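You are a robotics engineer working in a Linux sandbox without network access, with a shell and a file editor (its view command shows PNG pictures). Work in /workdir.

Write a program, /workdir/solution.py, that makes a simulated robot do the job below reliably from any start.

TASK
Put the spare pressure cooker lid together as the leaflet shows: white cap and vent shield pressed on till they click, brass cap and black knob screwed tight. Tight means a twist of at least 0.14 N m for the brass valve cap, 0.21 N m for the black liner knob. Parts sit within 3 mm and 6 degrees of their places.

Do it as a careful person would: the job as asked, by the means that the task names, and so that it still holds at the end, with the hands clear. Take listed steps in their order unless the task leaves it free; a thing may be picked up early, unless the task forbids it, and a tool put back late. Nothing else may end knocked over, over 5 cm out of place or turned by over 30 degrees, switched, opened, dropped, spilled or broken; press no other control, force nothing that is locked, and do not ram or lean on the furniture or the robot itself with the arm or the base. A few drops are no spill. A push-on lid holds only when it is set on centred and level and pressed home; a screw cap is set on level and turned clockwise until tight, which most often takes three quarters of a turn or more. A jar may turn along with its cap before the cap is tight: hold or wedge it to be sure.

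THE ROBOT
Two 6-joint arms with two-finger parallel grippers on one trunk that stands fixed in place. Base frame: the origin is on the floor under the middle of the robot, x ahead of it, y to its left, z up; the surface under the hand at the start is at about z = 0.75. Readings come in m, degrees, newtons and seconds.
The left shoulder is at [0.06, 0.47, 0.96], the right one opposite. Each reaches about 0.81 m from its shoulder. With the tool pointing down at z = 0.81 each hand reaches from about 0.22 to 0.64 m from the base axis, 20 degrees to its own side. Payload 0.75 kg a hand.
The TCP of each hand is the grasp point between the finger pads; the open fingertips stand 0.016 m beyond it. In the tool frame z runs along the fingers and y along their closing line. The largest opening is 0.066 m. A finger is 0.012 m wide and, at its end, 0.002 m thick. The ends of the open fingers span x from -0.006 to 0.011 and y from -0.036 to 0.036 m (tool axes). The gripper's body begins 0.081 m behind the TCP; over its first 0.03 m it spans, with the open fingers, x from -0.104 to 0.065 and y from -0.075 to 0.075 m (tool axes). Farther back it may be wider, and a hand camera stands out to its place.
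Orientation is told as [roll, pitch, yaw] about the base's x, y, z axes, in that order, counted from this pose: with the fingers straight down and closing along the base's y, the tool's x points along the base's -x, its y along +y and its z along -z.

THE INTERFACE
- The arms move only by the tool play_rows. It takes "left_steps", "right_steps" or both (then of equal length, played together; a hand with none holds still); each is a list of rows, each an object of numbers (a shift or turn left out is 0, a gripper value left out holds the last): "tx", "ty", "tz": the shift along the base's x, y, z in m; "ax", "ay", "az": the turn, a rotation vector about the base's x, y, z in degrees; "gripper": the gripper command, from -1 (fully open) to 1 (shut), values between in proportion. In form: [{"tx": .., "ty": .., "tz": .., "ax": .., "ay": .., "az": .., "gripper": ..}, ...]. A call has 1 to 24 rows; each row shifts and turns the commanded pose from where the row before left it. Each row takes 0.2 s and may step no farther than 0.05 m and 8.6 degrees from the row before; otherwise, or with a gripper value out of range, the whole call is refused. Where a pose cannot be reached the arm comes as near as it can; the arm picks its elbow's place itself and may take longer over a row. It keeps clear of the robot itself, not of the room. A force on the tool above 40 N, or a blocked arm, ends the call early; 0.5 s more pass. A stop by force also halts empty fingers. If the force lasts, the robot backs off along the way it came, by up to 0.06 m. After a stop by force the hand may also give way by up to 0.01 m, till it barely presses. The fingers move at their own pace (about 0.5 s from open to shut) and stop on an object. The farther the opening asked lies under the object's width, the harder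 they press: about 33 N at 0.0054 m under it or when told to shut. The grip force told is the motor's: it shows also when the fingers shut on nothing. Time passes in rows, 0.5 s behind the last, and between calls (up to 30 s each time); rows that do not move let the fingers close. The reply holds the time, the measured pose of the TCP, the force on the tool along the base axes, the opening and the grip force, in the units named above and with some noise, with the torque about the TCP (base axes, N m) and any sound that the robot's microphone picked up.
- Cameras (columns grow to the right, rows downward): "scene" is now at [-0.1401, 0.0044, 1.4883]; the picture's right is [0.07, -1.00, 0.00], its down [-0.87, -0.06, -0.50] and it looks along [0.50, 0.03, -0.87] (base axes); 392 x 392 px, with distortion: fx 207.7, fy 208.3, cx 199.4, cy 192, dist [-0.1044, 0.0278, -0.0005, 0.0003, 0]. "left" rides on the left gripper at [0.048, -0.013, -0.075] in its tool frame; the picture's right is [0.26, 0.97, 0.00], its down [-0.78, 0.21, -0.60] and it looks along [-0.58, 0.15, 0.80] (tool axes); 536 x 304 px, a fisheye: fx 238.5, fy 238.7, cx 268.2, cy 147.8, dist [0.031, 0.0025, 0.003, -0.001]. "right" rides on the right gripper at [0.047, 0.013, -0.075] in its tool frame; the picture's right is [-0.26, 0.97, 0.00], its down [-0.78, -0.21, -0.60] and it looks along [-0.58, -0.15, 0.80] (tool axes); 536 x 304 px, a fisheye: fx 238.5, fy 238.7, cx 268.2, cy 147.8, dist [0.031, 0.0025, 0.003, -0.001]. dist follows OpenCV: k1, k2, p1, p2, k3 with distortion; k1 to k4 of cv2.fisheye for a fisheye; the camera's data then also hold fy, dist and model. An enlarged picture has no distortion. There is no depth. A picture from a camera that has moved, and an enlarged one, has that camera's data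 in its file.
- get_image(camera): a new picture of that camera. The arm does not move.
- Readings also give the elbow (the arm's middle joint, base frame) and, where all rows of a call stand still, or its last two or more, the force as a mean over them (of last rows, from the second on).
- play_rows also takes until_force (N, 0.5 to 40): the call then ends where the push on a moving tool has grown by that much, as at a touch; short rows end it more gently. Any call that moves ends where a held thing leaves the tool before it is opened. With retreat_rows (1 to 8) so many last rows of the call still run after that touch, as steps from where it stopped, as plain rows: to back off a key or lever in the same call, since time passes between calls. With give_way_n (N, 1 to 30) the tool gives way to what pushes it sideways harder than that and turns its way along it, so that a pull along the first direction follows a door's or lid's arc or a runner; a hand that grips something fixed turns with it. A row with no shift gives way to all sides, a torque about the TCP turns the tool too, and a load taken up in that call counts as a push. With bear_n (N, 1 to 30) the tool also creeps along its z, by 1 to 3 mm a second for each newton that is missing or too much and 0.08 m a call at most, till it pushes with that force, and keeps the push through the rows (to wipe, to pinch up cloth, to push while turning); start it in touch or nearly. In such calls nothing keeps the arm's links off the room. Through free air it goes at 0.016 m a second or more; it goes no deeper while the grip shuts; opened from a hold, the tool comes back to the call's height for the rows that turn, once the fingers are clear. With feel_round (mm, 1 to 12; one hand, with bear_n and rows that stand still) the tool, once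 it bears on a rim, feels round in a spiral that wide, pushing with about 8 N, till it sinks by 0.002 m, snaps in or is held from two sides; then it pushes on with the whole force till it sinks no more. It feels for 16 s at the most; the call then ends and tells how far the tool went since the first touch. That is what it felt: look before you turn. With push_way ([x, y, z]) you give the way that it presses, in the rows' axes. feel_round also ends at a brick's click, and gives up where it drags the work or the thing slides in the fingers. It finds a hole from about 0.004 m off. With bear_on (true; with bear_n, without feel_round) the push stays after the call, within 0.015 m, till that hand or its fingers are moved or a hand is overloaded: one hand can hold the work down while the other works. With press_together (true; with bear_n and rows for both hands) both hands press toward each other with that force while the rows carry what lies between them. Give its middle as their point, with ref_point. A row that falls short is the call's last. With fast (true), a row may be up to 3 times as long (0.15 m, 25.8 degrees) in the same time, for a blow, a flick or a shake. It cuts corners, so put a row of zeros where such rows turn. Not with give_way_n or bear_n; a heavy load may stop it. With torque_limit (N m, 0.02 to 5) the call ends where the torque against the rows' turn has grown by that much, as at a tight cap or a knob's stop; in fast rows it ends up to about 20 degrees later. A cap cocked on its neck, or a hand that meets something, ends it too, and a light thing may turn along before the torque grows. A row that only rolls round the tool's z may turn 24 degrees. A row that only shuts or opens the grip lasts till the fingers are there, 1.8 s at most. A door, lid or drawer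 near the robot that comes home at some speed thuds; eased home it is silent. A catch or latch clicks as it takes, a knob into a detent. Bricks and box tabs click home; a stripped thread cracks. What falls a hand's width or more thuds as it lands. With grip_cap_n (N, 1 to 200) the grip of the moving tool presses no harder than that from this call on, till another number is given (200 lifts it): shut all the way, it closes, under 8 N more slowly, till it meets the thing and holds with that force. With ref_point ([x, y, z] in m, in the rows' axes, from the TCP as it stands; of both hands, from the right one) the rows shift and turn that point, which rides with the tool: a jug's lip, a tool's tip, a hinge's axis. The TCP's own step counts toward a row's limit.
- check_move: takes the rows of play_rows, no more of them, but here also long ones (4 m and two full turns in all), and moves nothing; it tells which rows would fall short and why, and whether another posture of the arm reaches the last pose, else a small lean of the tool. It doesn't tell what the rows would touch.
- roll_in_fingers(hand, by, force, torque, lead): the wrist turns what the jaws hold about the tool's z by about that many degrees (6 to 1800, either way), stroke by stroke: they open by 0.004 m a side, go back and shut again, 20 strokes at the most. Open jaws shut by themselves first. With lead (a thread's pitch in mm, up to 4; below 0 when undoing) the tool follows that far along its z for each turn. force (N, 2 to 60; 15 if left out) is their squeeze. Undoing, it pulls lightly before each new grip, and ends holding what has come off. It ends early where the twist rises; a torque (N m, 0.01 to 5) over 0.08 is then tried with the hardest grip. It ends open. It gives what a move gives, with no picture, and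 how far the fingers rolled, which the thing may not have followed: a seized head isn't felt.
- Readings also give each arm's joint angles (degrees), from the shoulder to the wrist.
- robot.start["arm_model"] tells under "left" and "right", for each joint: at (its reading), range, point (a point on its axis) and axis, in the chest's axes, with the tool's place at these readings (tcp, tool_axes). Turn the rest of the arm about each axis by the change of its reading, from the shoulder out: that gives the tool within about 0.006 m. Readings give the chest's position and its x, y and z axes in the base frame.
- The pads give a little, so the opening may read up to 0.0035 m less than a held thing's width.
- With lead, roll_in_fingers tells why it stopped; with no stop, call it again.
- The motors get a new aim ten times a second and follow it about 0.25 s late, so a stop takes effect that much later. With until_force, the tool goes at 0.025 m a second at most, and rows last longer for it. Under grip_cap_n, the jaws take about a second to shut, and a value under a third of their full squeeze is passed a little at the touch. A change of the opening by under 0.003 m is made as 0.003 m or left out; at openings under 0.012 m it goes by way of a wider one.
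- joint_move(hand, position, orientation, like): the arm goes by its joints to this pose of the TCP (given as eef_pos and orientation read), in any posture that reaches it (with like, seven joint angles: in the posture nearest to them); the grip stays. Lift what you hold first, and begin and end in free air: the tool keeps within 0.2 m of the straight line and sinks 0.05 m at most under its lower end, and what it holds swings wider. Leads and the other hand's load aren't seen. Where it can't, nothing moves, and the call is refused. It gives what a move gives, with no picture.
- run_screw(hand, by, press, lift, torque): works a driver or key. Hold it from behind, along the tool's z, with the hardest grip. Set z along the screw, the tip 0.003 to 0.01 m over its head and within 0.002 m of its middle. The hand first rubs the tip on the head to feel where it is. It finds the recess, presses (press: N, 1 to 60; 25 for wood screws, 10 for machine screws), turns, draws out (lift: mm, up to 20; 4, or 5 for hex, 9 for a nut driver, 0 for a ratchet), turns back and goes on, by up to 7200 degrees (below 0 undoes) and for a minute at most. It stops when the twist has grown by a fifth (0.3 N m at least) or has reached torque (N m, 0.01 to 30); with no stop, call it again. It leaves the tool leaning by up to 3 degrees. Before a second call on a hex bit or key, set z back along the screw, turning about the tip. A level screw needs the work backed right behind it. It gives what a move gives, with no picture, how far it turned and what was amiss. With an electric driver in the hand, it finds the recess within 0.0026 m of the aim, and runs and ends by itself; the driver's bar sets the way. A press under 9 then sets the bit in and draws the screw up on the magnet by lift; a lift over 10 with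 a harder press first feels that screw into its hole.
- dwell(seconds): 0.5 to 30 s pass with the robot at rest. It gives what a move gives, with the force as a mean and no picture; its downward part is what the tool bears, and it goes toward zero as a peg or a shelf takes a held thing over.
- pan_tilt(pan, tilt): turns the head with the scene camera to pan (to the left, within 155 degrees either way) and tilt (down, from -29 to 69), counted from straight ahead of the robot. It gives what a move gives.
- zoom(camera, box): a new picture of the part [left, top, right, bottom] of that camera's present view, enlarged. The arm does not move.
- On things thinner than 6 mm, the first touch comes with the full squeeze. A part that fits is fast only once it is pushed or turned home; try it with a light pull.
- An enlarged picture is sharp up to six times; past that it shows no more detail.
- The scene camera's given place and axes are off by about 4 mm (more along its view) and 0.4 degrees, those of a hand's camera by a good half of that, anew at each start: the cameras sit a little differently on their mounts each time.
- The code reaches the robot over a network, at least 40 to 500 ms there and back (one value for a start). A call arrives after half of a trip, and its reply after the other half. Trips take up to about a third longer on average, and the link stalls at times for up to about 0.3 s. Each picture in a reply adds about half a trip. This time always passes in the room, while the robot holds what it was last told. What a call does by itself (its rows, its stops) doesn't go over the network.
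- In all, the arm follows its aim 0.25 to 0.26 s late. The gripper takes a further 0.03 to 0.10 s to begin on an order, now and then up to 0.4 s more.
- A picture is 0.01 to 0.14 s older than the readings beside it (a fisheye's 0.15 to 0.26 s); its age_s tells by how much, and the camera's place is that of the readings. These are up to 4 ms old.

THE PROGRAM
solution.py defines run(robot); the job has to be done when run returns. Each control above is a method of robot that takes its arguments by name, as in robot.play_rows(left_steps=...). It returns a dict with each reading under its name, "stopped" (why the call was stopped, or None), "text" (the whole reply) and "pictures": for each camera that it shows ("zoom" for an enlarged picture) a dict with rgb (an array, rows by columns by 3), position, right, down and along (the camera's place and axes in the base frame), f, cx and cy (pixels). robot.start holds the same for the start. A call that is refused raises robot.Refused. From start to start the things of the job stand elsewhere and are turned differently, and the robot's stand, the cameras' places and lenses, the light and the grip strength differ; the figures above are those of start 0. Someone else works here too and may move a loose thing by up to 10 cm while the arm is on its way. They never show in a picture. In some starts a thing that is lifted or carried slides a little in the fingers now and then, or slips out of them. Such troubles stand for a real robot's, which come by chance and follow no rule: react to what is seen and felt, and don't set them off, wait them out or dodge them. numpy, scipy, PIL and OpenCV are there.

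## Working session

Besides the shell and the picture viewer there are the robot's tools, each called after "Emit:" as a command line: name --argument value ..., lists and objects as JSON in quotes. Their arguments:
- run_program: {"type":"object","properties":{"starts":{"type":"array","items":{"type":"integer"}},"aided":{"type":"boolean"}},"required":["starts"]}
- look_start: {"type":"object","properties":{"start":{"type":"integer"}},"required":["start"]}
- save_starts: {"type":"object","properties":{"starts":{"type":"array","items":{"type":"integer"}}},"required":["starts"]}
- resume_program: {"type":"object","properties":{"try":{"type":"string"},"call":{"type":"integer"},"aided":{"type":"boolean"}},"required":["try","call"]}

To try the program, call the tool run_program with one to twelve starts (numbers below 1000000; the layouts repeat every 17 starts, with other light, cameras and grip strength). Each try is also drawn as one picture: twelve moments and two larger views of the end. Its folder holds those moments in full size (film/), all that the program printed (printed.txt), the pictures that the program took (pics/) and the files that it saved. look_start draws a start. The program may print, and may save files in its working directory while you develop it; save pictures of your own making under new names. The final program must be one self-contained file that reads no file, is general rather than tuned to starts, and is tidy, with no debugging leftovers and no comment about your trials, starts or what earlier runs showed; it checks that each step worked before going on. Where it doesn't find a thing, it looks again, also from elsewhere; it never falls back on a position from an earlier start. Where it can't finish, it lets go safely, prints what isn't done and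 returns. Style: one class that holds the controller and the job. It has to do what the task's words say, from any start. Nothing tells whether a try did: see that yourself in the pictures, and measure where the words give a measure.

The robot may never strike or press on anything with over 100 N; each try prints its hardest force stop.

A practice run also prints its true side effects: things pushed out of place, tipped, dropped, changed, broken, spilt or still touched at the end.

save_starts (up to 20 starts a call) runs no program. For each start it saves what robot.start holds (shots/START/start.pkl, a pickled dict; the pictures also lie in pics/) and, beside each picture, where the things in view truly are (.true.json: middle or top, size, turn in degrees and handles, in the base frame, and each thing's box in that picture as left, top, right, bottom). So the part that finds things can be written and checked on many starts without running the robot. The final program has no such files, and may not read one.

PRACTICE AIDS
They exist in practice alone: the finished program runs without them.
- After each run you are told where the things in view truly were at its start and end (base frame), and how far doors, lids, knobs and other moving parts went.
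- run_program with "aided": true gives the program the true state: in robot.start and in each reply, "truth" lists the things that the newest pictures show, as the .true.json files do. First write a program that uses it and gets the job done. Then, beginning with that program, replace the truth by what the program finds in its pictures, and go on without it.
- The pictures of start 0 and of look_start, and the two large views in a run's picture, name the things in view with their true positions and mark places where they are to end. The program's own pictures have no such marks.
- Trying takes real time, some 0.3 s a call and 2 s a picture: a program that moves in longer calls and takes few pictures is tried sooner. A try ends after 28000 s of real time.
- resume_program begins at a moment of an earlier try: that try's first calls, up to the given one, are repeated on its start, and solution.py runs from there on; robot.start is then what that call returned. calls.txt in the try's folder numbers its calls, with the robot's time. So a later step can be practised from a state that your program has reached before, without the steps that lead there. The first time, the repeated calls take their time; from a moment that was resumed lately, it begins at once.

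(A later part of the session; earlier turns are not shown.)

View /workdir/runs/002_start0/film.png

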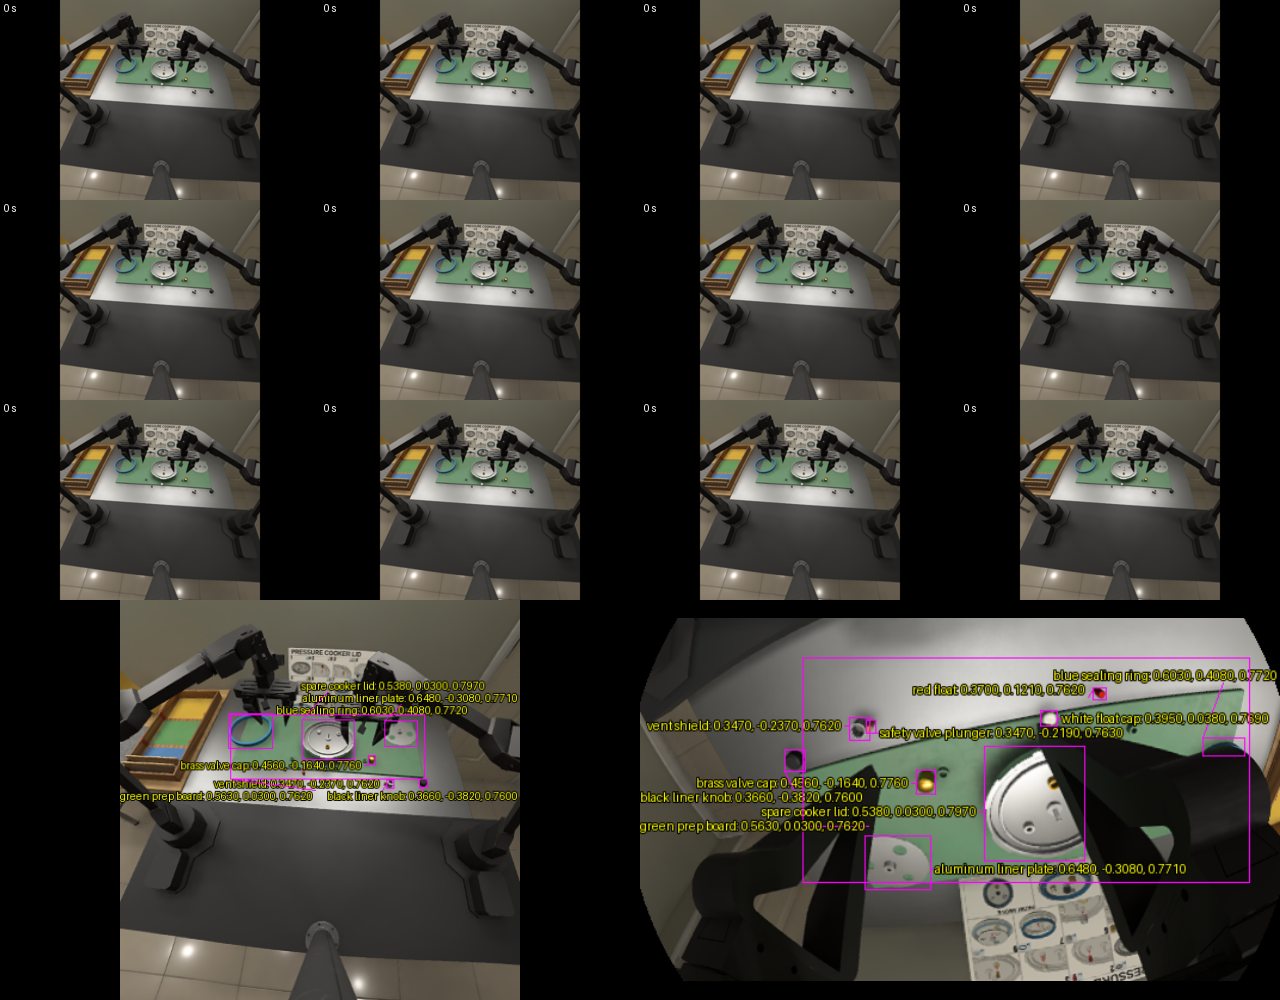

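View /workdir/runs/002_start0/pics/001_zoom.png

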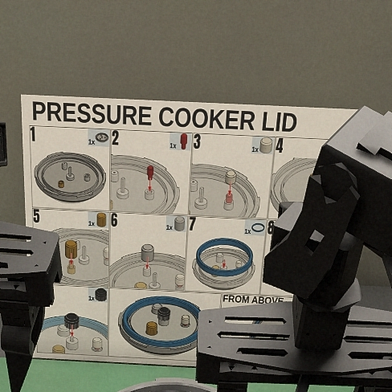

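View /workdir/runs/002_start0/pics/002_zoom.png

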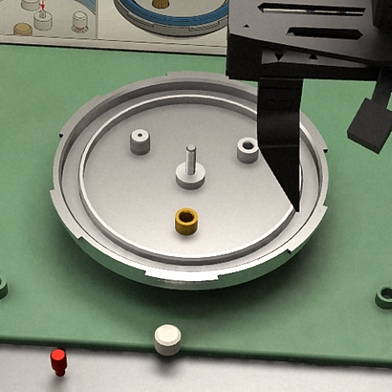

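View /workdir/runs/002_start0/pics/003_zoom.png

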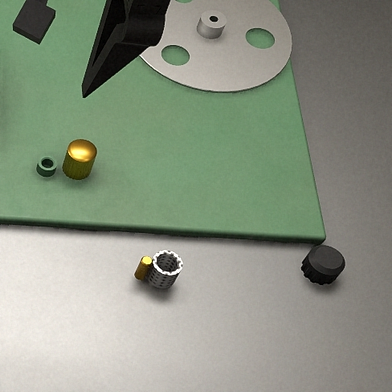

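```bash
cd /workdir; python3 - <<'EOF'
import pickle, json
for s in range(17):
    t=json.load(open(f'shots/{s}/pics/000_scene.true.json'))['things']
    d=pickle.load(open(f'shots/{s}/start.pkl','rb'))
    print(s, d['left_eef_pos'], d['right_eef_pos'], d['head pan, tilt'], d['chest position'])
    for x in t: print('   ',x['name'][:24].ljust(24), x['centre'], x['size'], x['yaw'], x['tilt'], x['foot_top_z'], x.get('handles',''))
EOF
```

```text
0 [0.3077, 0.174, 1.0982] [0.2793, -0.0703, 1.0673] [3.8, 60.2] [-0.0001, 0.0001, 0.9599]
    red float                [0.37, 0.121, 0.762] [0.012, 0.012, 0.024] -53.0 0 [0.75, 0.774] 
    safety valve plunger     [0.347, -0.219, 0.763] [0.01, 0.01, 0.026] -154.0 0 [0.75, 0.776] 
    blue sealing ring        [0.603, 0.408, 0.772] [0.208, 0.208, 0.02] 79.0 0 [0.762, 0.782] 
    aluminum liner plate     [0.648, -0.308, 0.771] [0.17, 0.17, 0.018] -8.0 0 [0.762, 0.78] 
    white float cap          [0.395, 0.038, 0.769] [0.02, 0.02, 0.015] 148.0 0 [0.762, 0.777] 
    brass valve cap          [0.456, -0.164, 0.776] [0.027, 0.027, 0.029] 66.0 0 [0.762, 0.791] 
    vent shield              [0.347, -0.237, 0.762] [0.026, 0.026, 0.025] 35.0 180 [0.75, 0.775] 
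    black liner knob         [0.366, -0.382, 0.76] [0.032, 0.032, 0.021] -46.0 0 [0.75, 0.771] 
    spare cooker lid         [0.538, 0.03, 0.797] [0.224, 0.224, 0.071] -90.0 0 [0.762, 0.833] 
    green prep board         [0.563, 0.03, 0.762] [0.84, 0.34, 0.024] -90.0 0 [0.75, 0.774] 
1 [0.3411, 0.0886, 0.9874] [0.3574, -0.2155, 1.044] [-1.7, 52.9] [0.0, -0.0001, 0.9603]
    red float                [0.377, -0.099, 0.762] [0.012, 0.012, 0.024] 85.0 0 [0.75, 0.774] 
    safety valve plunger     [0.381, -0.285, 0.763] [0.01, 0.01, 0.026] -165.0 0 [0.75, 0.776] 
    blue sealing ring        [0.544, 0.285, 0.772] [0.208, 0.208, 0.02] -171.0 0 [0.762, 0.782] 
    aluminum liner plate     [0.607, -0.395, 0.771] [0.17, 0.17, 0.018] 14.0 0 [0.762, 0.78] 
    white float cap          [0.351, -0.028, 0.76] [0.02, 0.02, 0.015] 63.0 90 [0.746, 0.774] 
    brass valve cap          [0.341, 0.013, 0.764] [0.027, 0.027, 0.029] 46.0 0 [0.75, 0.779] 
    vent shield              [0.349, -0.231, 0.762] [0.026, 0.026, 0.025] 52.0 0 [0.75, 0.775] 
    black liner knob         [0.414, -0.365, 0.772] [0.032, 0.032, 0.021] -112.0 0 [0.762, 0.783] 
    spare cooker lid         [0.538, -0.07, 0.797] [0.224, 0.224, 0.071] -90.0 0 [0.762, 0.833] 
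    green prep board         [0.563, -0.07, 0.762] [0.84, 0.34, 0.024] -90.0 0 [0.75, 0.774] 
2 [0.4374, 0.3586, 1.0269] [0.3473, -0.0572, 1.0131] [-2.6, 45.7] [-0.0, 0.0001, 0.9601]
    red float                [0.341, 0.161, 0.762] [0.012, 0.012, 0.024] 95.0 0 [0.75, 0.774] 
    safety valve plunger     [0.423, -0.325, 0.775] [0.01, 0.01, 0.026] 126.0 0 [0.762, 0.788] 
    blue sealing ring        [0.661, 0.367, 0.772] [0.208, 0.208, 0.02] 90.0 0 [0.762, 0.782] 
    aluminum liner plate     [0.585, -0.216, 0.771] [0.17, 0.17, 0.018] -82.0 0 [0.762, 0.78] 
    white float cap          [0.356, 0.26, 0.757] [0.02, 0.02, 0.015] -56.0 180 [0.75, 0.765] 
    brass valve cap          [0.36, -0.128, 0.763] [0.027, 0.027, 0.029] 89.0 90 [0.747, 0.779] 
    vent shield              [0.379, -0.364, 0.762] [0.026, 0.026, 0.025] 127.0 0 [0.75, 0.775] 
    black liner knob         [0.444, -0.44, 0.76] [0.032, 0.032, 0.021] 176.0 180 [0.75, 0.771] 
    spare cooker lid         [0.538, 0.03, 0.797] [0.224, 0.224, 0.071] -90.0 0 [0.762, 0.833] 
    green prep board         [0.563, 0.03, 0.762] [0.84, 0.34, 0.024] -90.0 0 [0.75, 0.774] 
3 [0.3348, 0.1116, 1.0208] [0.3128, -0.1642, 1.094] [-4.8, 39.8] [0.0001, -0.0001, 0.9601]
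    red float                [0.385, -0.194, 0.762] [0.012, 0.012, 0.024] -102.0 0 [0.75, 0.774] 
    safety valve plunger     [0.389, -0.453, 0.755] [0.01, 0.01, 0.026] -10.0 90 [0.748, 0.762] 
    blue sealing ring        [0.559, 0.216, 0.772] [0.208, 0.208, 0.02] -4.0 0 [0.762, 0.782] 
    aluminum liner plate     [0.637, -0.375, 0.771] [0.17, 0.17, 0.018] 123.0 0 [0.762, 0.78] 
    white float cap          [0.368, -0.035, 0.757] [0.02, 0.02, 0.015] 120.0 0 [0.75, 0.765] 
    brass valve cap          [0.338, -0.221, 0.764] [0.027, 0.027, 0.029] 54.0 0 [0.75, 0.779] 
    vent shield              [0.482, -0.277, 0.774] [0.026, 0.026, 0.025] -9.0 0 [0.762, 0.787] 
    black liner knob         [0.353, -0.132, 0.76] [0.032, 0.032, 0.021] -109.0 0 [0.75, 0.771] 
    spare cooker lid         [0.538, -0.02, 0.797] [0.224, 0.224, 0.071] -90.0 0 [0.762, 0.833] 
    green prep board         [0.563, -0.02, 0.762] [0.84, 0.34, 0.024] -90.0 0 [0.75, 0.774] 
4 [0.3099, 0.1698, 1.1093] [0.3417, -0.0851, 1.008] [5.1, 46.6] [0.0001, 0.0, 0.96]
    red float                [0.411, 0.046, 0.762] [0.012, 0.012, 0.024] 73.0 0 [0.75, 0.774] 
    safety valve plunger     [0.413, -0.203, 0.763] [0.01, 0.01, 0.026] 166.0 0 [0.75, 0.776] 
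    blue sealing ring        [0.573, 0.381, 0.772] [0.208, 0.208, 0.02] -168.0 0 [0.762, 0.782] 
    aluminum liner plate     [0.634, -0.225, 0.771] [0.17, 0.17, 0.018] -103.0 0 [0.762, 0.78] 
    white float cap          [0.412, 0.142, 0.757] [0.02, 0.02, 0.015] 62.0 0 [0.75, 0.765] 
    brass valve cap          [0.452, -0.33, 0.776] [0.027, 0.027, 0.029] 103.0 0 [0.762, 0.791] 
    vent shield              [0.449, -0.239, 0.774] [0.026, 0.026, 0.025] -102.0 0 [0.762, 0.787] 
    black liner knob         [0.412, -0.092, 0.76] [0.032, 0.032, 0.021] -157.0 0 [0.75, 0.771] 
    spare cooker lid         [0.588, 0.08, 0.797] [0.224, 0.224, 0.071] -90.0 0 [0.762, 0.833] 
    green prep board         [0.613, 0.08, 0.762] [0.84, 0.34, 0.024] -90.0 0 [0.75, 0.774] 
5 [0.3293, 0.1262, 1.0484] [0.3692, -0.1943, 1.0342] [3.1, 45.2] [0.0, 0.0, 0.9601]
    red float                [0.405, -0.042, 0.774] [0.012, 0.012, 0.024] -33.0 0 [0.762, 0.786] 
    safety valve plunger     [0.365, -0.082, 0.763] [0.01, 0.01, 0.026] -84.0 0 [0.75, 0.776] 
    blue sealing ring        [0.588, 0.21, 0.772] [0.208, 0.208, 0.02] -90.0 0 [0.762, 0.782] 
    aluminum liner plate     [0.619, -0.306, 0.771] [0.17, 0.17, 0.018] -74.0 0 [0.762, 0.78] 
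    white float cap          [0.413, 0.113, 0.769] [0.02, 0.02, 0.015] -38.0 0 [0.762, 0.777] 
    brass valve cap          [0.426, -0.312, 0.776] [0.027, 0.027, 0.029] -112.0 0 [0.762, 0.791] 
    vent shield              [0.394, -0.185, 0.774] [0.026, 0.026, 0.025] 161.0 0 [0.762, 0.787] 
    black liner knob         [0.335, -0.202, 0.76] [0.032, 0.032, 0.021] 153.0 0 [0.75, 0.771] 
    spare cooker lid         [0.538, -0.07, 0.797] [0.224, 0.224, 0.071] -90.0 0 [0.762, 0.833] 
    green prep board         [0.563, -0.07, 0.762] [0.84, 0.34, 0.024] -90.0 0 [0.75, 0.774] 
6 [0.3193, 0.1515, 1.0636] [0.3274, -0.1307, 1.0457] [-4.0, 48.9] [0.0001, 0.0001, 0.9599]
    red float                [0.402, 0.234, 0.774] [0.012, 0.012, 0.024] 127.0 0 [0.762, 0.786] 
    safety valve plunger     [0.5, -0.309, 0.775] [0.01, 0.01, 0.026] 164.0 0 [0.762, 0.788] 
    blue sealing ring        [0.587, 0.192, 0.772] [0.208, 0.208, 0.02] 91.0 0 [0.762, 0.782] 
    aluminum liner plate     [0.601, -0.456, 0.771] [0.17, 0.17, 0.018] 33.0 0 [0.762, 0.78] 
    white float cap          [0.394, -0.069, 0.769] [0.02, 0.02, 0.015] -85.0 0 [0.762, 0.777] 
    brass valve cap          [0.345, -0.295, 0.764] [0.027, 0.027, 0.029] 18.0 0 [0.75, 0.779] 
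    vent shield              [0.338, -0.092, 0.762] [0.026, 0.026, 0.025] 48.0 0 [0.75, 0.775] 
    black liner knob         [0.496, -0.213, 0.772] [0.032, 0.032, 0.021] 171.0 0 [0.762, 0.783] 
    spare cooker lid         [0.538, -0.07, 0.797] [0.224, 0.224, 0.071] -90.0 0 [0.762, 0.833] 
    green prep board         [0.563, -0.07, 0.762] [0.84, 0.34, 0.024] -90.0 0 [0.75, 0.774] 
7 [0.2806, 0.0679, 1.0621] [0.3452, -0.2355, 1.0586] [-7.1, 45.0] [0.0003, -0.0001, 0.9601]
    red float                [0.479, 0.032, 0.774] [0.012, 0.012, 0.024] -16.0 0 [0.762, 0.786] 
    safety valve plunger     [0.515, -0.011, 0.775] [0.01, 0.01, 0.026] 35.0 0 [0.762, 0.788] 
    blue sealing ring        [0.611, 0.181, 0.772] [0.208, 0.208, 0.02] 12.0 0 [0.762, 0.782] 
    aluminum liner plate     [0.628, -0.392, 0.771] [0.17, 0.17, 0.018] -90.0 0 [0.762, 0.78] 
    white float cap          [0.345, -0.117, 0.76] [0.02, 0.02, 0.015] -115.0 90 [0.746, 0.774] 
    brass valve cap          [0.4, -0.506, 0.776] [0.027, 0.027, 0.029] 86.0 0 [0.762, 0.791] 
    vent shield              [0.353, -0.229, 0.762] [0.026, 0.026, 0.025] -165.0 0 [0.75, 0.775] 
    black liner knob         [0.406, -0.366, 0.772] [0.032, 0.032, 0.021] 168.0 0 [0.762, 0.783] 
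    spare cooker lid         [0.538, -0.17, 0.797] [0.224, 0.224, 0.071] -90.0 0 [0.762, 0.833] 
    green prep board         [0.563, -0.17, 0.762] [0.84, 0.34, 0.024] -90.0 0 [0.75, 0.774] 
8 [0.3308, 0.1216, 0.9884] [0.3077, -0.173, 1.0898] [1.8, 59.0] [0.0, 0.0003, 0.9597]
    red float                [0.337, 0.018, 0.762] [0.012, 0.012, 0.024] -12.0 0 [0.75, 0.774] 
    safety valve plunger     [0.359, -0.123, 0.763] [0.01, 0.01, 0.026] 50.0 0 [0.75, 0.776] 
    blue sealing ring        [0.598, 0.185, 0.772] [0.208, 0.208, 0.02] 165.0 0 [0.762, 0.782] 
    aluminum liner plate     [0.61, -0.441, 0.771] [0.17, 0.17, 0.018] 142.0 0 [0.762, 0.78] 
    white float cap          [0.396, -0.119, 0.769] [0.02, 0.02, 0.015] -134.0 0 [0.762, 0.777] 
    brass valve cap          [0.371, -0.3, 0.763] [0.027, 0.027, 0.029] 86.0 90 [0.747, 0.779] 
    vent shield              [0.43, -0.23, 0.774] [0.026, 0.026, 0.025] -128.0 0 [0.762, 0.787] 
    black liner knob         [0.367, -0.411, 0.76] [0.032, 0.032, 0.021] 7.0 0 [0.75, 0.771] 
    spare cooker lid         [0.538, -0.07, 0.797] [0.224, 0.224, 0.071] -90.0 0 [0.762, 0.833] 
    green prep board         [0.563, -0.07, 0.762] [0.84, 0.34, 0.024] -90.0 0 [0.75, 0.774] 
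9 [0.3463, 0.2337, 1.0606] [0.2812, -0.0632, 1.0583] [5.1, 54.4] [-0.0002, -0.0, 0.9599]
    red float                [0.355, 0.22, 0.762] [0.012, 0.012, 0.024] -163.0 0 [0.75, 0.774] 
    safety valve plunger     [0.368, -0.183, 0.755] [0.01, 0.01, 0.026] 87.0 90 [0.748, 0.762] 
    blue sealing ring        [0.558, 0.363, 0.772] [0.208, 0.208, 0.02] -117.0 0 [0.762, 0.782] 
    aluminum liner plate     [0.608, -0.304, 0.771] [0.17, 0.17, 0.018] 101.0 0 [0.762, 0.78] 
    white float cap          [0.401, 0.08, 0.769] [0.02, 0.02, 0.015] 110.0 0 [0.762, 0.777] 
    brass valve cap          [0.356, 0.025, 0.764] [0.027, 0.027, 0.029] 92.0 90 [0.746, 0.781] 
    vent shield              [0.357, -0.264, 0.762] [0.026, 0.026, 0.025] -61.0 0 [0.75, 0.775] 
    black liner knob         [0.457, -0.167, 0.772] [0.032, 0.032, 0.021] 141.0 0 [0.762, 0.783] 
    spare cooker lid         [0.538, 0.03, 0.797] [0.224, 0.224, 0.071] -90.0 0 [0.762, 0.833] 
    green prep board         [0.563, 0.03, 0.762] [0.84, 0.34, 0.024] -90.0 0 [0.75, 0.774] 
10 [0.3062, 0.1764, 1.0738] [0.3463, -0.0641, 1.0366] [8.2, 48.4] [-0.0001, -0.0001, 0.9599]
    red float                [0.373, -0.02, 0.756] [0.012, 0.012, 0.024] 93.0 90 [0.749, 0.763] 
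    safety valve plunger     [0.381, 0.039, 0.763] [0.01, 0.01, 0.026] 77.0 0 [0.75, 0.776] 
    blue sealing ring        [0.569, 0.405, 0.772] [0.208, 0.208, 0.02] -81.0 0 [0.762, 0.782] 
    aluminum liner plate     [0.642, -0.252, 0.771] [0.17, 0.17, 0.018] -1.0 0 [0.762, 0.78] 
    white float cap          [0.415, 0.183, 0.769] [0.02, 0.02, 0.015] 122.0 0 [0.762, 0.777] 
    brass valve cap          [0.36, 0.096, 0.763] [0.027, 0.027, 0.029] -84.0 89 [0.744, 0.783] 
    vent shield              [0.342, -0.106, 0.762] [0.026, 0.026, 0.025] 168.0 0 [0.75, 0.775] 
    black liner knob         [0.349, -0.295, 0.76] [0.032, 0.032, 0.021] 152.0 0 [0.75, 0.771] 
    spare cooker lid         [0.538, 0.03, 0.797] [0.224, 0.224, 0.071] -90.0 0 [0.762, 0.833] 
    green prep board         [0.563, 0.03, 0.762] [0.84, 0.34, 0.024] -90.0 0 [0.75, 0.774] 
11 [0.3633, 0.3644, 1.0853] [0.3519, -0.0137, 0.986] [5.8, 41.2] [-0.0002, -0.0001, 0.96]
    red float                [0.435, 0.394, 0.774] [0.012, 0.012, 0.024] 43.0 0 [0.762, 0.786] 
    safety valve plunger     [0.343, 0.138, 0.763] [0.01, 0.01, 0.026] -131.0 0 [0.75, 0.776] 
    blue sealing ring        [0.605, 0.458, 0.772] [0.208, 0.208, 0.02] -78.0 0 [0.762, 0.782] 
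    aluminum liner plate     [0.611, -0.216, 0.771] [0.17, 0.17, 0.018] -146.0 0 [0.762, 0.78] 
    white float cap          [0.347, 0.066, 0.757] [0.02, 0.02, 0.015] 144.0 0 [0.75, 0.765] 
    brass valve cap          [0.429, -0.116, 0.776] [0.027, 0.027, 0.029] -54.0 0 [0.762, 0.791] 
    vent shield              [0.334, -0.193, 0.762] [0.026, 0.026, 0.025] 156.0 0 [0.75, 0.775] 
    black liner knob         [0.38, -0.264, 0.767] [0.032, 0.032, 0.021] -163.0 30 [0.748, 0.786] 
    spare cooker lid         [0.538, 0.08, 0.797] [0.224, 0.224, 0.071] -90.0 0 [0.762, 0.833] 
    green prep board         [0.563, 0.08, 0.762] [0.84, 0.34, 0.024] -90.0 0 [0.75, 0.774] 
12 [0.4164, 0.2666, 1.0308] [0.341, -0.0911, 1.0414] [-3.5, 42.9] [0.0, 0.0, 0.96]
    red float                [0.438, 0.228, 0.774] [0.012, 0.012, 0.024] -118.0 0 [0.762, 0.786] 
    safety valve plunger     [0.36, -0.093, 0.763] [0.01, 0.01, 0.026] 53.0 0 [0.75, 0.776] 
    blue sealing ring        [0.581, 0.304, 0.772] [0.208, 0.208, 0.02] -100.0 0 [0.762, 0.782] 
    aluminum liner plate     [0.569, -0.25, 0.771] [0.17, 0.17, 0.018] -74.0 0 [0.762, 0.78] 
    white float cap          [0.36, 0.043, 0.757] [0.02, 0.02, 0.015] -81.0 0 [0.75, 0.765] 
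    brass valve cap          [0.35, -0.024, 0.764] [0.027, 0.027, 0.029] 167.0 0 [0.75, 0.779] 
    vent shield              [0.352, -0.184, 0.762] [0.026, 0.026, 0.025] 116.0 0 [0.75, 0.775] 
    black liner knob         [0.383, -0.367, 0.768] [0.032, 0.032, 0.021] -44.0 35 [0.746, 0.789] 
    spare cooker lid         [0.538, -0.02, 0.797] [0.224, 0.224, 0.071] -90.0 0 [0.762, 0.833] 
    green prep board         [0.563, -0.02, 0.762] [0.84, 0.34, 0.024] -90.0 0 [0.75, 0.774] 
13 [0.3632, 0.2049, 1.0235] [0.3493, -0.051, 1.0204] [3.3, 44.5] [-0.0, 0.0001, 0.96]
    red float                [0.402, 0.014, 0.774] [0.012, 0.012, 0.024] -37.0 0 [0.762, 0.786] 
    safety valve plunger     [0.355, -0.053, 0.763] [0.01, 0.01, 0.026] 103.0 0 [0.75, 0.776] 
    blue sealing ring        [0.618, 0.403, 0.772] [0.208, 0.208, 0.02] 67.0 0 [0.762, 0.782] 
    aluminum liner plate     [0.592, -0.196, 0.771] [0.17, 0.17, 0.018] -12.0 0 [0.762, 0.78] 
    white float cap          [0.363, 0.289, 0.757] [0.02, 0.02, 0.015] 166.0 180 [0.75, 0.765] 
    brass valve cap          [0.411, -0.209, 0.776] [0.027, 0.027, 0.029] 144.0 0 [0.762, 0.791] 
    vent shield              [0.435, -0.284, 0.774] [0.026, 0.026, 0.025] -22.0 0 [0.762, 0.787] 
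    black liner knob         [0.355, -0.104, 0.76] [0.032, 0.032, 0.021] 43.0 0 [0.75, 0.771] 
    spare cooker lid         [0.538, 0.03, 0.797] [0.224, 0.224, 0.071] -90.0 0 [0.762, 0.833] 
    green prep board         [0.563, 0.03, 0.762] [0.84, 0.34, 0.024] -90.0 0 [0.75, 0.774] 
14 [0.2694, 0.1045, 1.0632] [0.3249, -0.1379, 1.0605] [-9.8, 45.0] [0.0, -0.0, 0.9599]
    red float                [0.498, 0.072, 0.774] [0.012, 0.012, 0.024] -84.0 0 [0.762, 0.786] 
    safety valve plunger     [0.369, -0.183, 0.763] [0.01, 0.01, 0.026] 125.0 0 [0.75, 0.776] 
    blue sealing ring        [0.542, 0.258, 0.772] [0.208, 0.208, 0.02] -107.0 0 [0.762, 0.782] 
    aluminum liner plate     [0.538, -0.342, 0.771] [0.17, 0.17, 0.018] 171.0 0 [0.762, 0.78] 
    white float cap          [0.359, -0.14, 0.757] [0.02, 0.02, 0.015] 75.0 180 [0.75, 0.765] 
    brass valve cap          [0.455, -0.528, 0.763] [0.027, 0.027, 0.029] 9.0 90 [0.747, 0.779] 
    vent shield              [0.341, -0.236, 0.762] [0.026, 0.026, 0.025] 59.0 0 [0.75, 0.775] 
    black liner knob         [0.36, -0.401, 0.76] [0.032, 0.032, 0.021] -87.0 0 [0.75, 0.771] 
    spare cooker lid         [0.538, -0.07, 0.797] [0.224, 0.224, 0.071] -90.0 0 [0.762, 0.833] 
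    green prep board         [0.563, -0.07, 0.762] [0.84, 0.34, 0.024] -90.0 0 [0.75, 0.774] 
15 [0.2997, 0.1885, 1.1077] [0.2848, -0.0458, 1.0554] [0.6, 56.8] [-0.0, 0.0001, 0.9599]
    red float                [0.374, -0.076, 0.762] [0.012, 0.012, 0.024] 112.0 0 [0.75, 0.774] 
    safety valve plunger     [0.352, 0.006, 0.763] [0.01, 0.01, 0.026] -178.0 0 [0.75, 0.776] 
    blue sealing ring        [0.608, 0.349, 0.772] [0.208, 0.208, 0.02] -175.0 0 [0.762, 0.782] 
    aluminum liner plate     [0.576, -0.344, 0.771] [0.17, 0.17, 0.018] 36.0 0 [0.762, 0.78] 
    white float cap          [0.453, 0.289, 0.769] [0.02, 0.02, 0.015] 69.0 0 [0.762, 0.777] 
    brass valve cap          [0.36, -0.264, 0.763] [0.027, 0.027, 0.029] -84.0 90 [0.747, 0.779] 
    vent shield              [0.427, -0.191, 0.774] [0.026, 0.026, 0.025] -31.0 0 [0.762, 0.787] 
    black liner knob         [0.354, -0.187, 0.76] [0.032, 0.032, 0.021] 62.0 0 [0.75, 0.771] 
    spare cooker lid         [0.538, 0.03, 0.797] [0.224, 0.224, 0.071] -90.0 0 [0.762, 0.833] 
    green prep board         [0.563, 0.03, 0.762] [0.84, 0.34, 0.024] -90.0 0 [0.75, 0.774] 
16 [0.3407, 0.0906, 1.0323] [0.2646, -0.1157, 1.0646] [-4.1, 55.9] [0.0002, -0.0001, 0.9601]
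    red float                [0.36, -0.053, 0.762] [0.012, 0.012, 0.024] 103.0 0 [0.75, 0.774] 
    safety valve plunger     [0.386, -0.269, 0.763] [0.01, 0.01, 0.026] 148.0 0 [0.75, 0.776] 
    blue sealing ring        [0.599, 0.295, 0.772] [0.208, 0.208, 0.02] 93.0 0 [0.762, 0.782] 
    aluminum liner plate     [0.683, -0.389, 0.771] [0.17, 0.17, 0.018] -173.0 0 [0.762, 0.78] 
    white float cap          [0.381, -0.017, 0.757] [0.02, 0.02, 0.015] 171.0 0 [0.75, 0.765] 
    brass valve cap          [0.455, -0.372, 0.776] [0.027, 0.027, 0.029] 113.0 0 [0.762, 0.791] 
    vent shield              [0.366, -0.317, 0.763] [0.026, 0.026, 0.025] 86.0 90 [0.747, 0.778] 
    black liner knob         [0.435, -0.501, 0.767] [0.032, 0.032, 0.021] 106.0 32 [0.748, 0.786] 
    spare cooker lid         [0.538, -0.07, 0.797] [0.224, 0.224, 0.071] -90.0 0 [0.762, 0.833] 
    green prep board         [0.563, -0.07, 0.762] [0.84, 0.34, 0.024] -90.0 0 [0.75, 0.774] 
```

```bash
cd /workdir; cat > solution.py <<'EOF'
import numpy as np, time
def run(robot):
    s = robot.start
    n=12
    r = robot.play_rows(left_steps=[dict(ty=0.35/n, tx=0.0)]*n, right_steps=[dict(ty=-0.45/n, tx=0.03/n)]*n)
    print(r['text']); print(list(r['pictures']))
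    r = robot.pan_tilt(pan=0, tilt=35)
    print(r['text']); print(list(r['pictures']))
    p = r['pictures']['scene']
    def pix(X):
        d=np.array(X)-p['position']; z=d@p['along']
        return p['cx']+p['f']*(d@p['right'])/z, p['cy']+p['f']*(d@p['down'])/z
    u,v=pix([0.78,0.03,0.88])
    print(u,v)
    robot.zoom(camera='scene', box=[int(u-50),int(v-50),int(u+50),int(v+50)])
    for dv in (-18,18):
        for du in (-22,22):
            robot.zoom(camera='scene', box=[int(u+du-25),int(v+dv-25),int(u+du+25),int(v+dv+25)])
    u,v=pix([0.538,0.03,0.79])
    robot.zoom(camera='scene', box=[int(u-28),int(v-28),int(u+28),int(v+28)])
    u,v=pix([0.648,-0.308,0.77])
    robot.zoom(camera='scene', box=[int(u-28),int(v-28),int(u+28),int(v+28)])
    u,v=pix([0.603,0.408,0.77])
    robot.zoom(camera='scene', box=[int(u-28),int(v-28),int(u+28),int(v+28)])
EOF
```

```text
(no output)
```

Emit:
run_program --starts '[0]' --aided true

```text
start 0: the program crashed; ended at 4 s after 2 calls; force stops 0; side effects: none; picture: runs/003_start0/film.png
truly, at the start (base frame, m): red float middle [0.37, 0.121, 0.762], turned -53.0 degrees; safety valve plunger middle [0.347, -0.219, 0.763], turned -154.0 degrees; blue sealing ring middle [0.603, 0.408, 0.772], turned 79.0 degrees; aluminum liner plate middle [0.648, -0.308, 0.771], turned -8.0 degrees; white float cap middle [0.395, 0.038, 0.769], turned 148.0 degrees; brass valve cap middle [0.456, -0.164, 0.776], turned 66.0 degrees; vent shield middle [0.347, -0.237, 0.762], turned 35.0 degrees; black liner knob middle [0.366, -0.382, 0.76], turned -46.0 degrees; spare cooker lid middle [0.538, 0.03, 0.797], turned -90.0 degrees; green prep board middle [0.563, 0.03, 0.762], turned -90.0 degrees
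truly, at the end (base frame, m): red float middle [0.37, 0.121, 0.762], turned -53.0 degrees; safety valve plunger middle [0.347, -0.219, 0.763], turned -154.0 degrees; blue sealing ring middle [0.603, 0.408, 0.772], turned 79.0 degrees; aluminum liner plate middle [0.648, -0.308, 0.771], turned -8.0 degrees; white float cap middle [0.395, 0.038, 0.769], turned 148.0 degrees; brass valve cap middle [0.456, -0.164, 0.776], turned 66.0 degrees; vent shield middle [0.347, -0.237, 0.762], turned 35.0 degrees; black liner knob middle [0.366, -0.382, 0.76], turned -46.0 degrees; tray divider middle [0.338, 0.791, 0.788], turned -90.0 degrees; tray divider middle [0.373, 0.791, 0.788], turned -90.0 degrees
time_s: 3.0
left_eef_pos: [0.304, 0.5236, 1.0978]
left_orientation: [-0.5, 1.1, -0.1]
left_contact_force: [-5.6, 0.3, -4.5]
left_moment: [-0.01, 0.17, 0.02]
left_width: 0.0659
left_grip_force: 0.0
left_joint angles: [-12.6, -19.5, 0.0, 102.8, 0.2, 97.9, -12.7]
left_elbow: [0.0169, 0.4601, 1.2629]
right_eef_pos: [0.3047, -0.5179, 1.0706]
right_orientation: [0.5, 1.0, 0.2]
right_contact_force: [-3.9, 1.6, -3.9]
right_moment: [0.12, 0.13, 0.02]
right_width: 0.0659
right_grip_force: 0.0
right_joint angles: [-11.3, -20.0, 0.0, 108.5, 0.3, 92.6, -11.5]
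right_elbow: [0.014, -0.4609, 1.2619]
left joints allow a turn about the tool's z of: [160.0, -180.0]
right joints allow a turn about the tool's z of: [180.0, -160.0]
chest position: [-0.0001, 0.0001, 0.9599]
chest axes: [[1.0, 0.0, 0.0], [0.0, 1.0, 0.0], [0.0, 0.0, 1.0]]
head pan, tilt: [3.8, 60.2]
[]
time_s: 4.3
left_eef_pos: [0.3043, 0.524, 1.0982]
left_orientation: [-0.4, 1.0, -0.2]
left_contact_force: [-3.7, -1.4, -3.8]
left_moment: [0.07, 0.11, 0.04]
left_width: 0.0659
left_grip_force: 0.1
left_joint angles: [-12.6, -19.4, 0.0, 102.7, 0.2, 97.9, -12.8]
left_elbow: [0.0169, 0.4601, 1.2629]
right_eef_pos: [0.3051, -0.5184, 1.0707]
right_orientation: [0.5, 1.0, 0.3]
right_contact_force: [-3.3, -0.3, -3.0]
right_moment: [0.05, 0.12, -0.02]
right_width: 0.0659
right_grip_force: 0.1
right_joint angles: [-11.4, -20.0, 0.0, 108.4, 0.3, 92.6, -11.7]
right_elbow: [0.014, -0.4609, 1.2619]
chest position: [-0.0001, 0.0001, 0.9599]
chest axes: [[1.0, 0.0, 0.0], [0.0, 1.0, 0.0], [0.0, 0.0, 1.0]]
head pan, tilt: [-0.1, 35.0]
[]
Traceback (most recent call last):
  File "solution.py", line 9, in run
    p = r['pictures']['scene']
        ~~~~~~~~~~~~~^^^^^^^^^
KeyError: 'scene'
```

```bash
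cd /workdir; sed -i "s/    p = r\['pictures'\]\['scene'\]/    p = robot.get_image(camera='scene')['pictures']['scene']/; s/print(r\['text'\]); //" solution.py; cat solution.py | head -12
```

```text
import numpy as np, time
def run(robot):
    s = robot.start
    n=12
    r = robot.play_rows(left_steps=[dict(ty=0.35/n, tx=0.0)]*n, right_steps=[dict(ty=-0.45/n, tx=0.03/n)]*n)
    print(list(r['pictures']))
    r = robot.pan_tilt(pan=0, tilt=35)
    print(list(r['pictures']))
    p = robot.get_image(camera='scene')['pictures']['scene']
    def pix(X):
        d=np.array(X)-p['position']; z=d@p['along']
        return p['cx']+p['f']*(d@p['right'])/z, p['cy']+p['f']*(d@p['down'])/z
```

Emit:
run_program --starts '[0]' --aided true

```text
start 0: the program ran to its end; ended at 6 s after 11 calls; force stops 0; side effects: none; picture: runs/004_start0/film.png
truly, at the start (base frame, m): red float middle [0.37, 0.121, 0.762], turned -53.0 degrees; safety valve plunger middle [0.347, -0.219, 0.763], turned -154.0 degrees; blue sealing ring middle [0.603, 0.408, 0.772], turned 79.0 degrees; aluminum liner plate middle [0.648, -0.308, 0.771], turned -8.0 degrees; white float cap middle [0.395, 0.038, 0.769], turned 148.0 degrees; brass valve cap middle [0.456, -0.164, 0.776], turned 66.0 degrees; vent shield middle [0.347, -0.237, 0.762], turned 35.0 degrees; black liner knob middle [0.366, -0.382, 0.76], turned -46.0 degrees; spare cooker lid middle [0.538, 0.03, 0.797], turned -90.0 degrees; green prep board middle [0.563, 0.03, 0.762], turned -90.0 degrees
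truly, at the end (base frame, m): red float middle [0.37, 0.121, 0.762], turned -53.0 degrees; safety valve plunger middle [0.347, -0.219, 0.763], turned -154.0 degrees; blue sealing ring middle [0.603, 0.408, 0.772], turned 79.0 degrees; aluminum liner plate middle [0.648, -0.308, 0.771], turned -8.0 degrees; white float cap middle [0.395, 0.038, 0.769], turned 148.0 degrees; brass valve cap middle [0.456, -0.164, 0.776], turned 66.0 degrees; vent shield middle [0.347, -0.237, 0.762], turned 35.0 degrees; black liner knob middle [0.366, -0.382, 0.76], turned -46.0 degrees; tray divider middle [0.338, 0.791, 0.788], turned -90.0 degrees; tray divider middle [0.373, 0.791, 0.788], turned -90.0 degrees
[]
[]
193.51815930048502 194.55173227456447
```

```bash
cd /workdir; mkdir -p tmp; cat > mont.py <<'EOF'
import sys, cv2, numpy as np
def mont(files, out, cols=2, scale=1.0):
    ims=[cv2.imread(f) if isinstance(f,str) else f for f in files]
    ims=[cv2.resize(i,None,fx=scale,fy=scale,interpolation=cv2.INTER_CUBIC) for i in ims]
    h=max(i.shape[0] for i in ims); w=max(i.shape[1] for i in ims)
    rows=(len(ims)+cols-1)//cols
    M=np.zeros((rows*h,cols*w,3),np.uint8)
    for k,i in enumerate(ims):
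        r,c=divmod(k,cols); M[r*h:r*h+i.shape[0],c*w:c*w+i.shape[1]]=i
        if isinstance(files[k],str): cv2.putText(M,files[k].split('/')[-1][:-4],(c*w+2,r*h+12),0,0.4,(0,255,255),1)
    cv2.imwrite(out,M)
if __name__=='__main__':
    mont(sys.argv[4:], sys.argv[1], int(sys.argv[2]), float(sys.argv[3]))
EOF
ls runs/004_start0/pics; cd runs/004_start0/pics; python3 /workdir/mont.py /workdir/tmp/a.png 2 1.8 00[3-6]_zoom.png;  python3 /workdir/mont.py /workdir/tmp/b.png 2 1.6 002_zoom.png 00[7-9]_zoom.png
```

```text
000_left.json
000_left.png
000_right.json
000_right.png
000_scene.json
000_scene.png
003_scene.json
003_scene.png
004_zoom.json
004_zoom.png
005_zoom.json
005_zoom.png
006_zoom.json
006_zoom.png
007_zoom.json
007_zoom.png
008_zoom.json
008_zoom.png
009_zoom.json
009_zoom.png
010_zoom.json
010_zoom.png
011_zoom.json
011_zoom.png[ WARN:0@0.011] global loadsave.cpp:275 findDecoder imread_('002_zoom.png'): can't open/read file: check file path/integrity
Traceback (most recent call last):
  File "/workdir/mont.py", line 13, in <module>
    mont(sys.argv[4:], sys.argv[1], int(sys.argv[2]), float(sys.argv[3]))
    ~~~~^^^^^^^^^^^^^^^^^^^^^^^^^^^^^^^^^^^^^^^^^^^^^^^^^^^^^^^^^^^^^^^^^
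  File "/workdir/mont.py", line 4, in mont
    ims=[cv2.resize(i,None,fx=scale,fy=scale,interpolation=cv2.INTER_CUBIC) for i in ims]
         ~~~~~~~~~~^^^^^^^^^^^^^^^^^^^^^^^^^^^^^^^^^^^^^^^^^^^^^^^^^^^^^^^^
cv2.error: OpenCV(4.12.0) /io/opencv/modules/imgproc/src/resize.cpp:4208: error: (-215:Assertion failed) !ssize.empty() in function 'resize'
```

View /workdir/tmp/a.png

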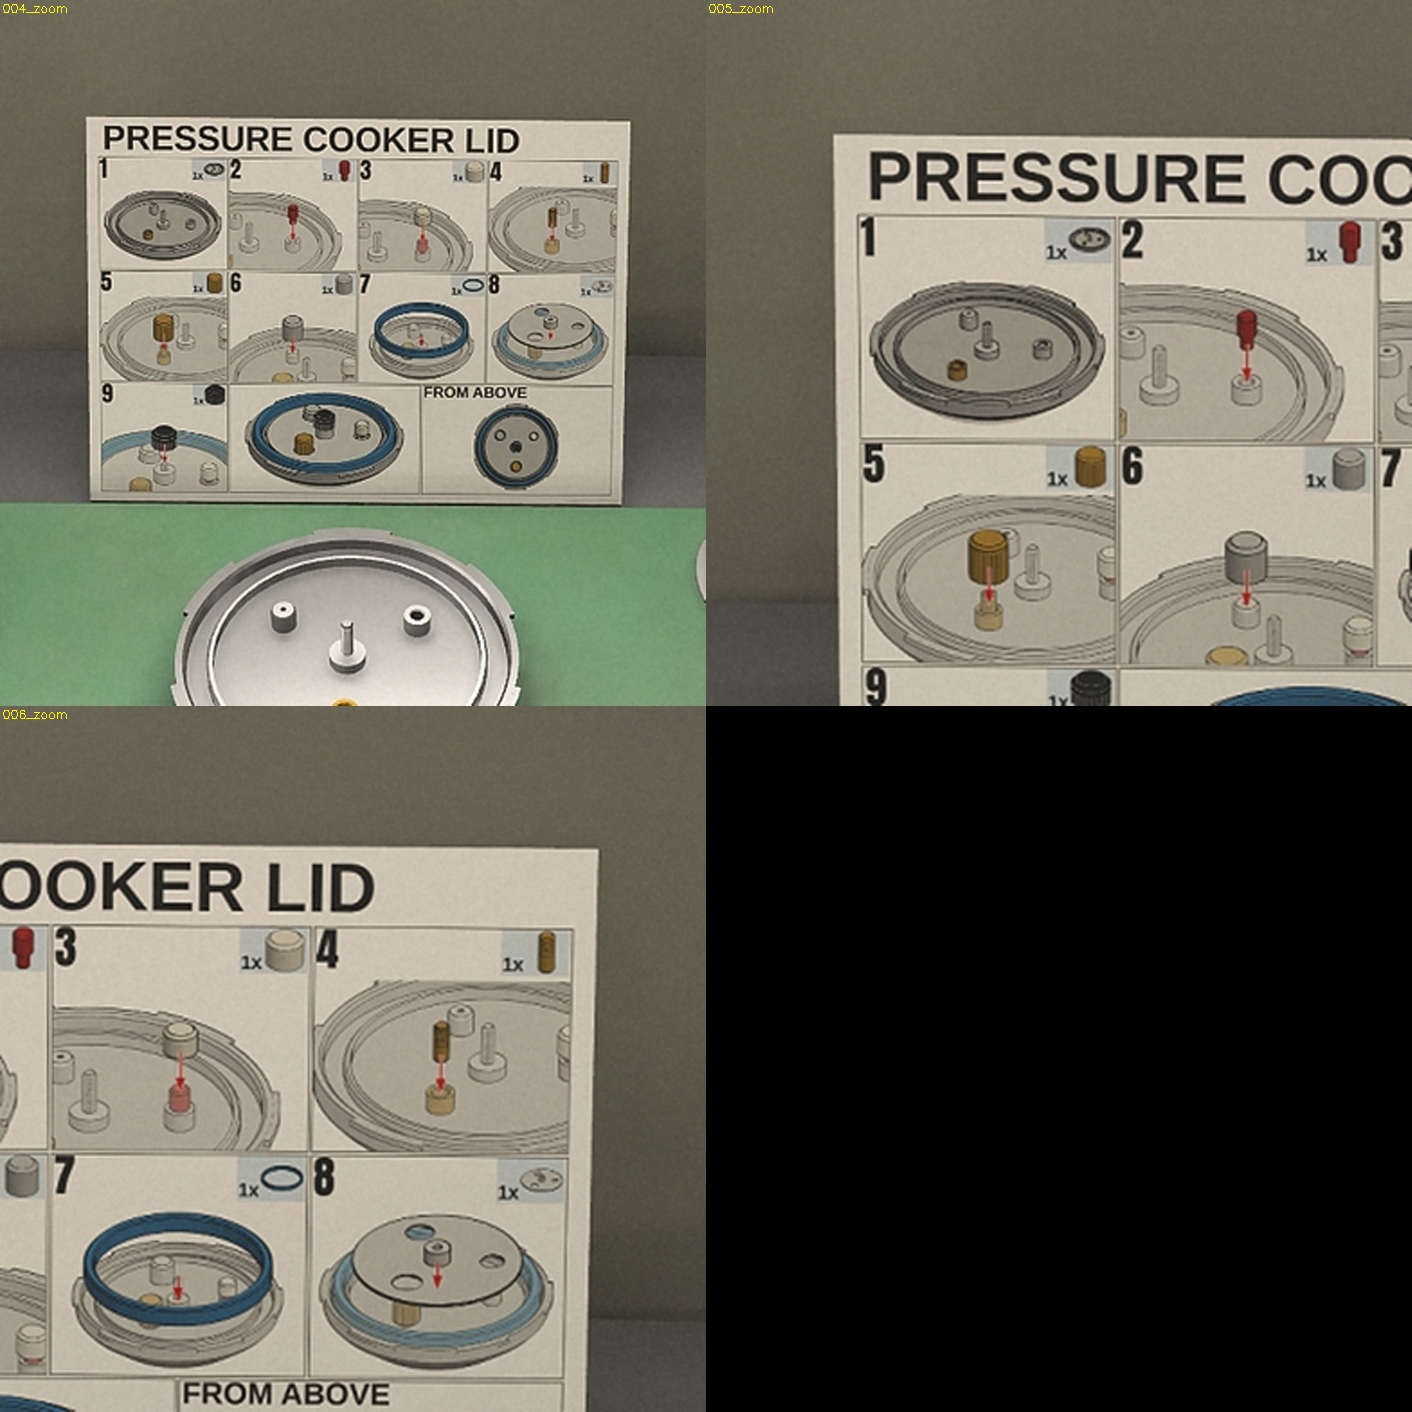

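View /workdir/tmp/b.png

```text
The path /workdir/tmp/b.png does not exist. Please provide a valid path.
```

```bash
cd /workdir/runs/004_start0/pics; python3 /workdir/mont.py /workdir/tmp/b.png 2 1.8 007_zoom.png 008_zoom.png 009_zoom.png 010_zoom.png; python3 /workdir/mont.py /workdir/tmp/c.png 2 1.8 003_scene.png 011_zoom.png; cat 009_zoom.json 003_scene.json
```

```text
{"position": [-0.1179, -0.0002, 1.5233], "right": [-0.0012, -1.0, 0.0], "down": [-0.5723, 0.0007, -0.82], "along": [0.82, -0.001, -0.5723], "f": 1425.0, "cx": 247.7, "cy": -137.1, "age_s": 0.049}{"position": [-0.1179, -0.0002, 1.5233], "right": [-0.0012, -1.0, 0.0], "down": [-0.5724, 0.0007, -0.82], "along": [0.82, -0.001, -0.5724], "f": 207.7, "cx": 199.4, "cy": 192.0, "fy": 208.3, "dist": [-0.1044, 0.0278, -0.0005, 0.0003, 0], "model": "radial", "age_s": 0.042}
```

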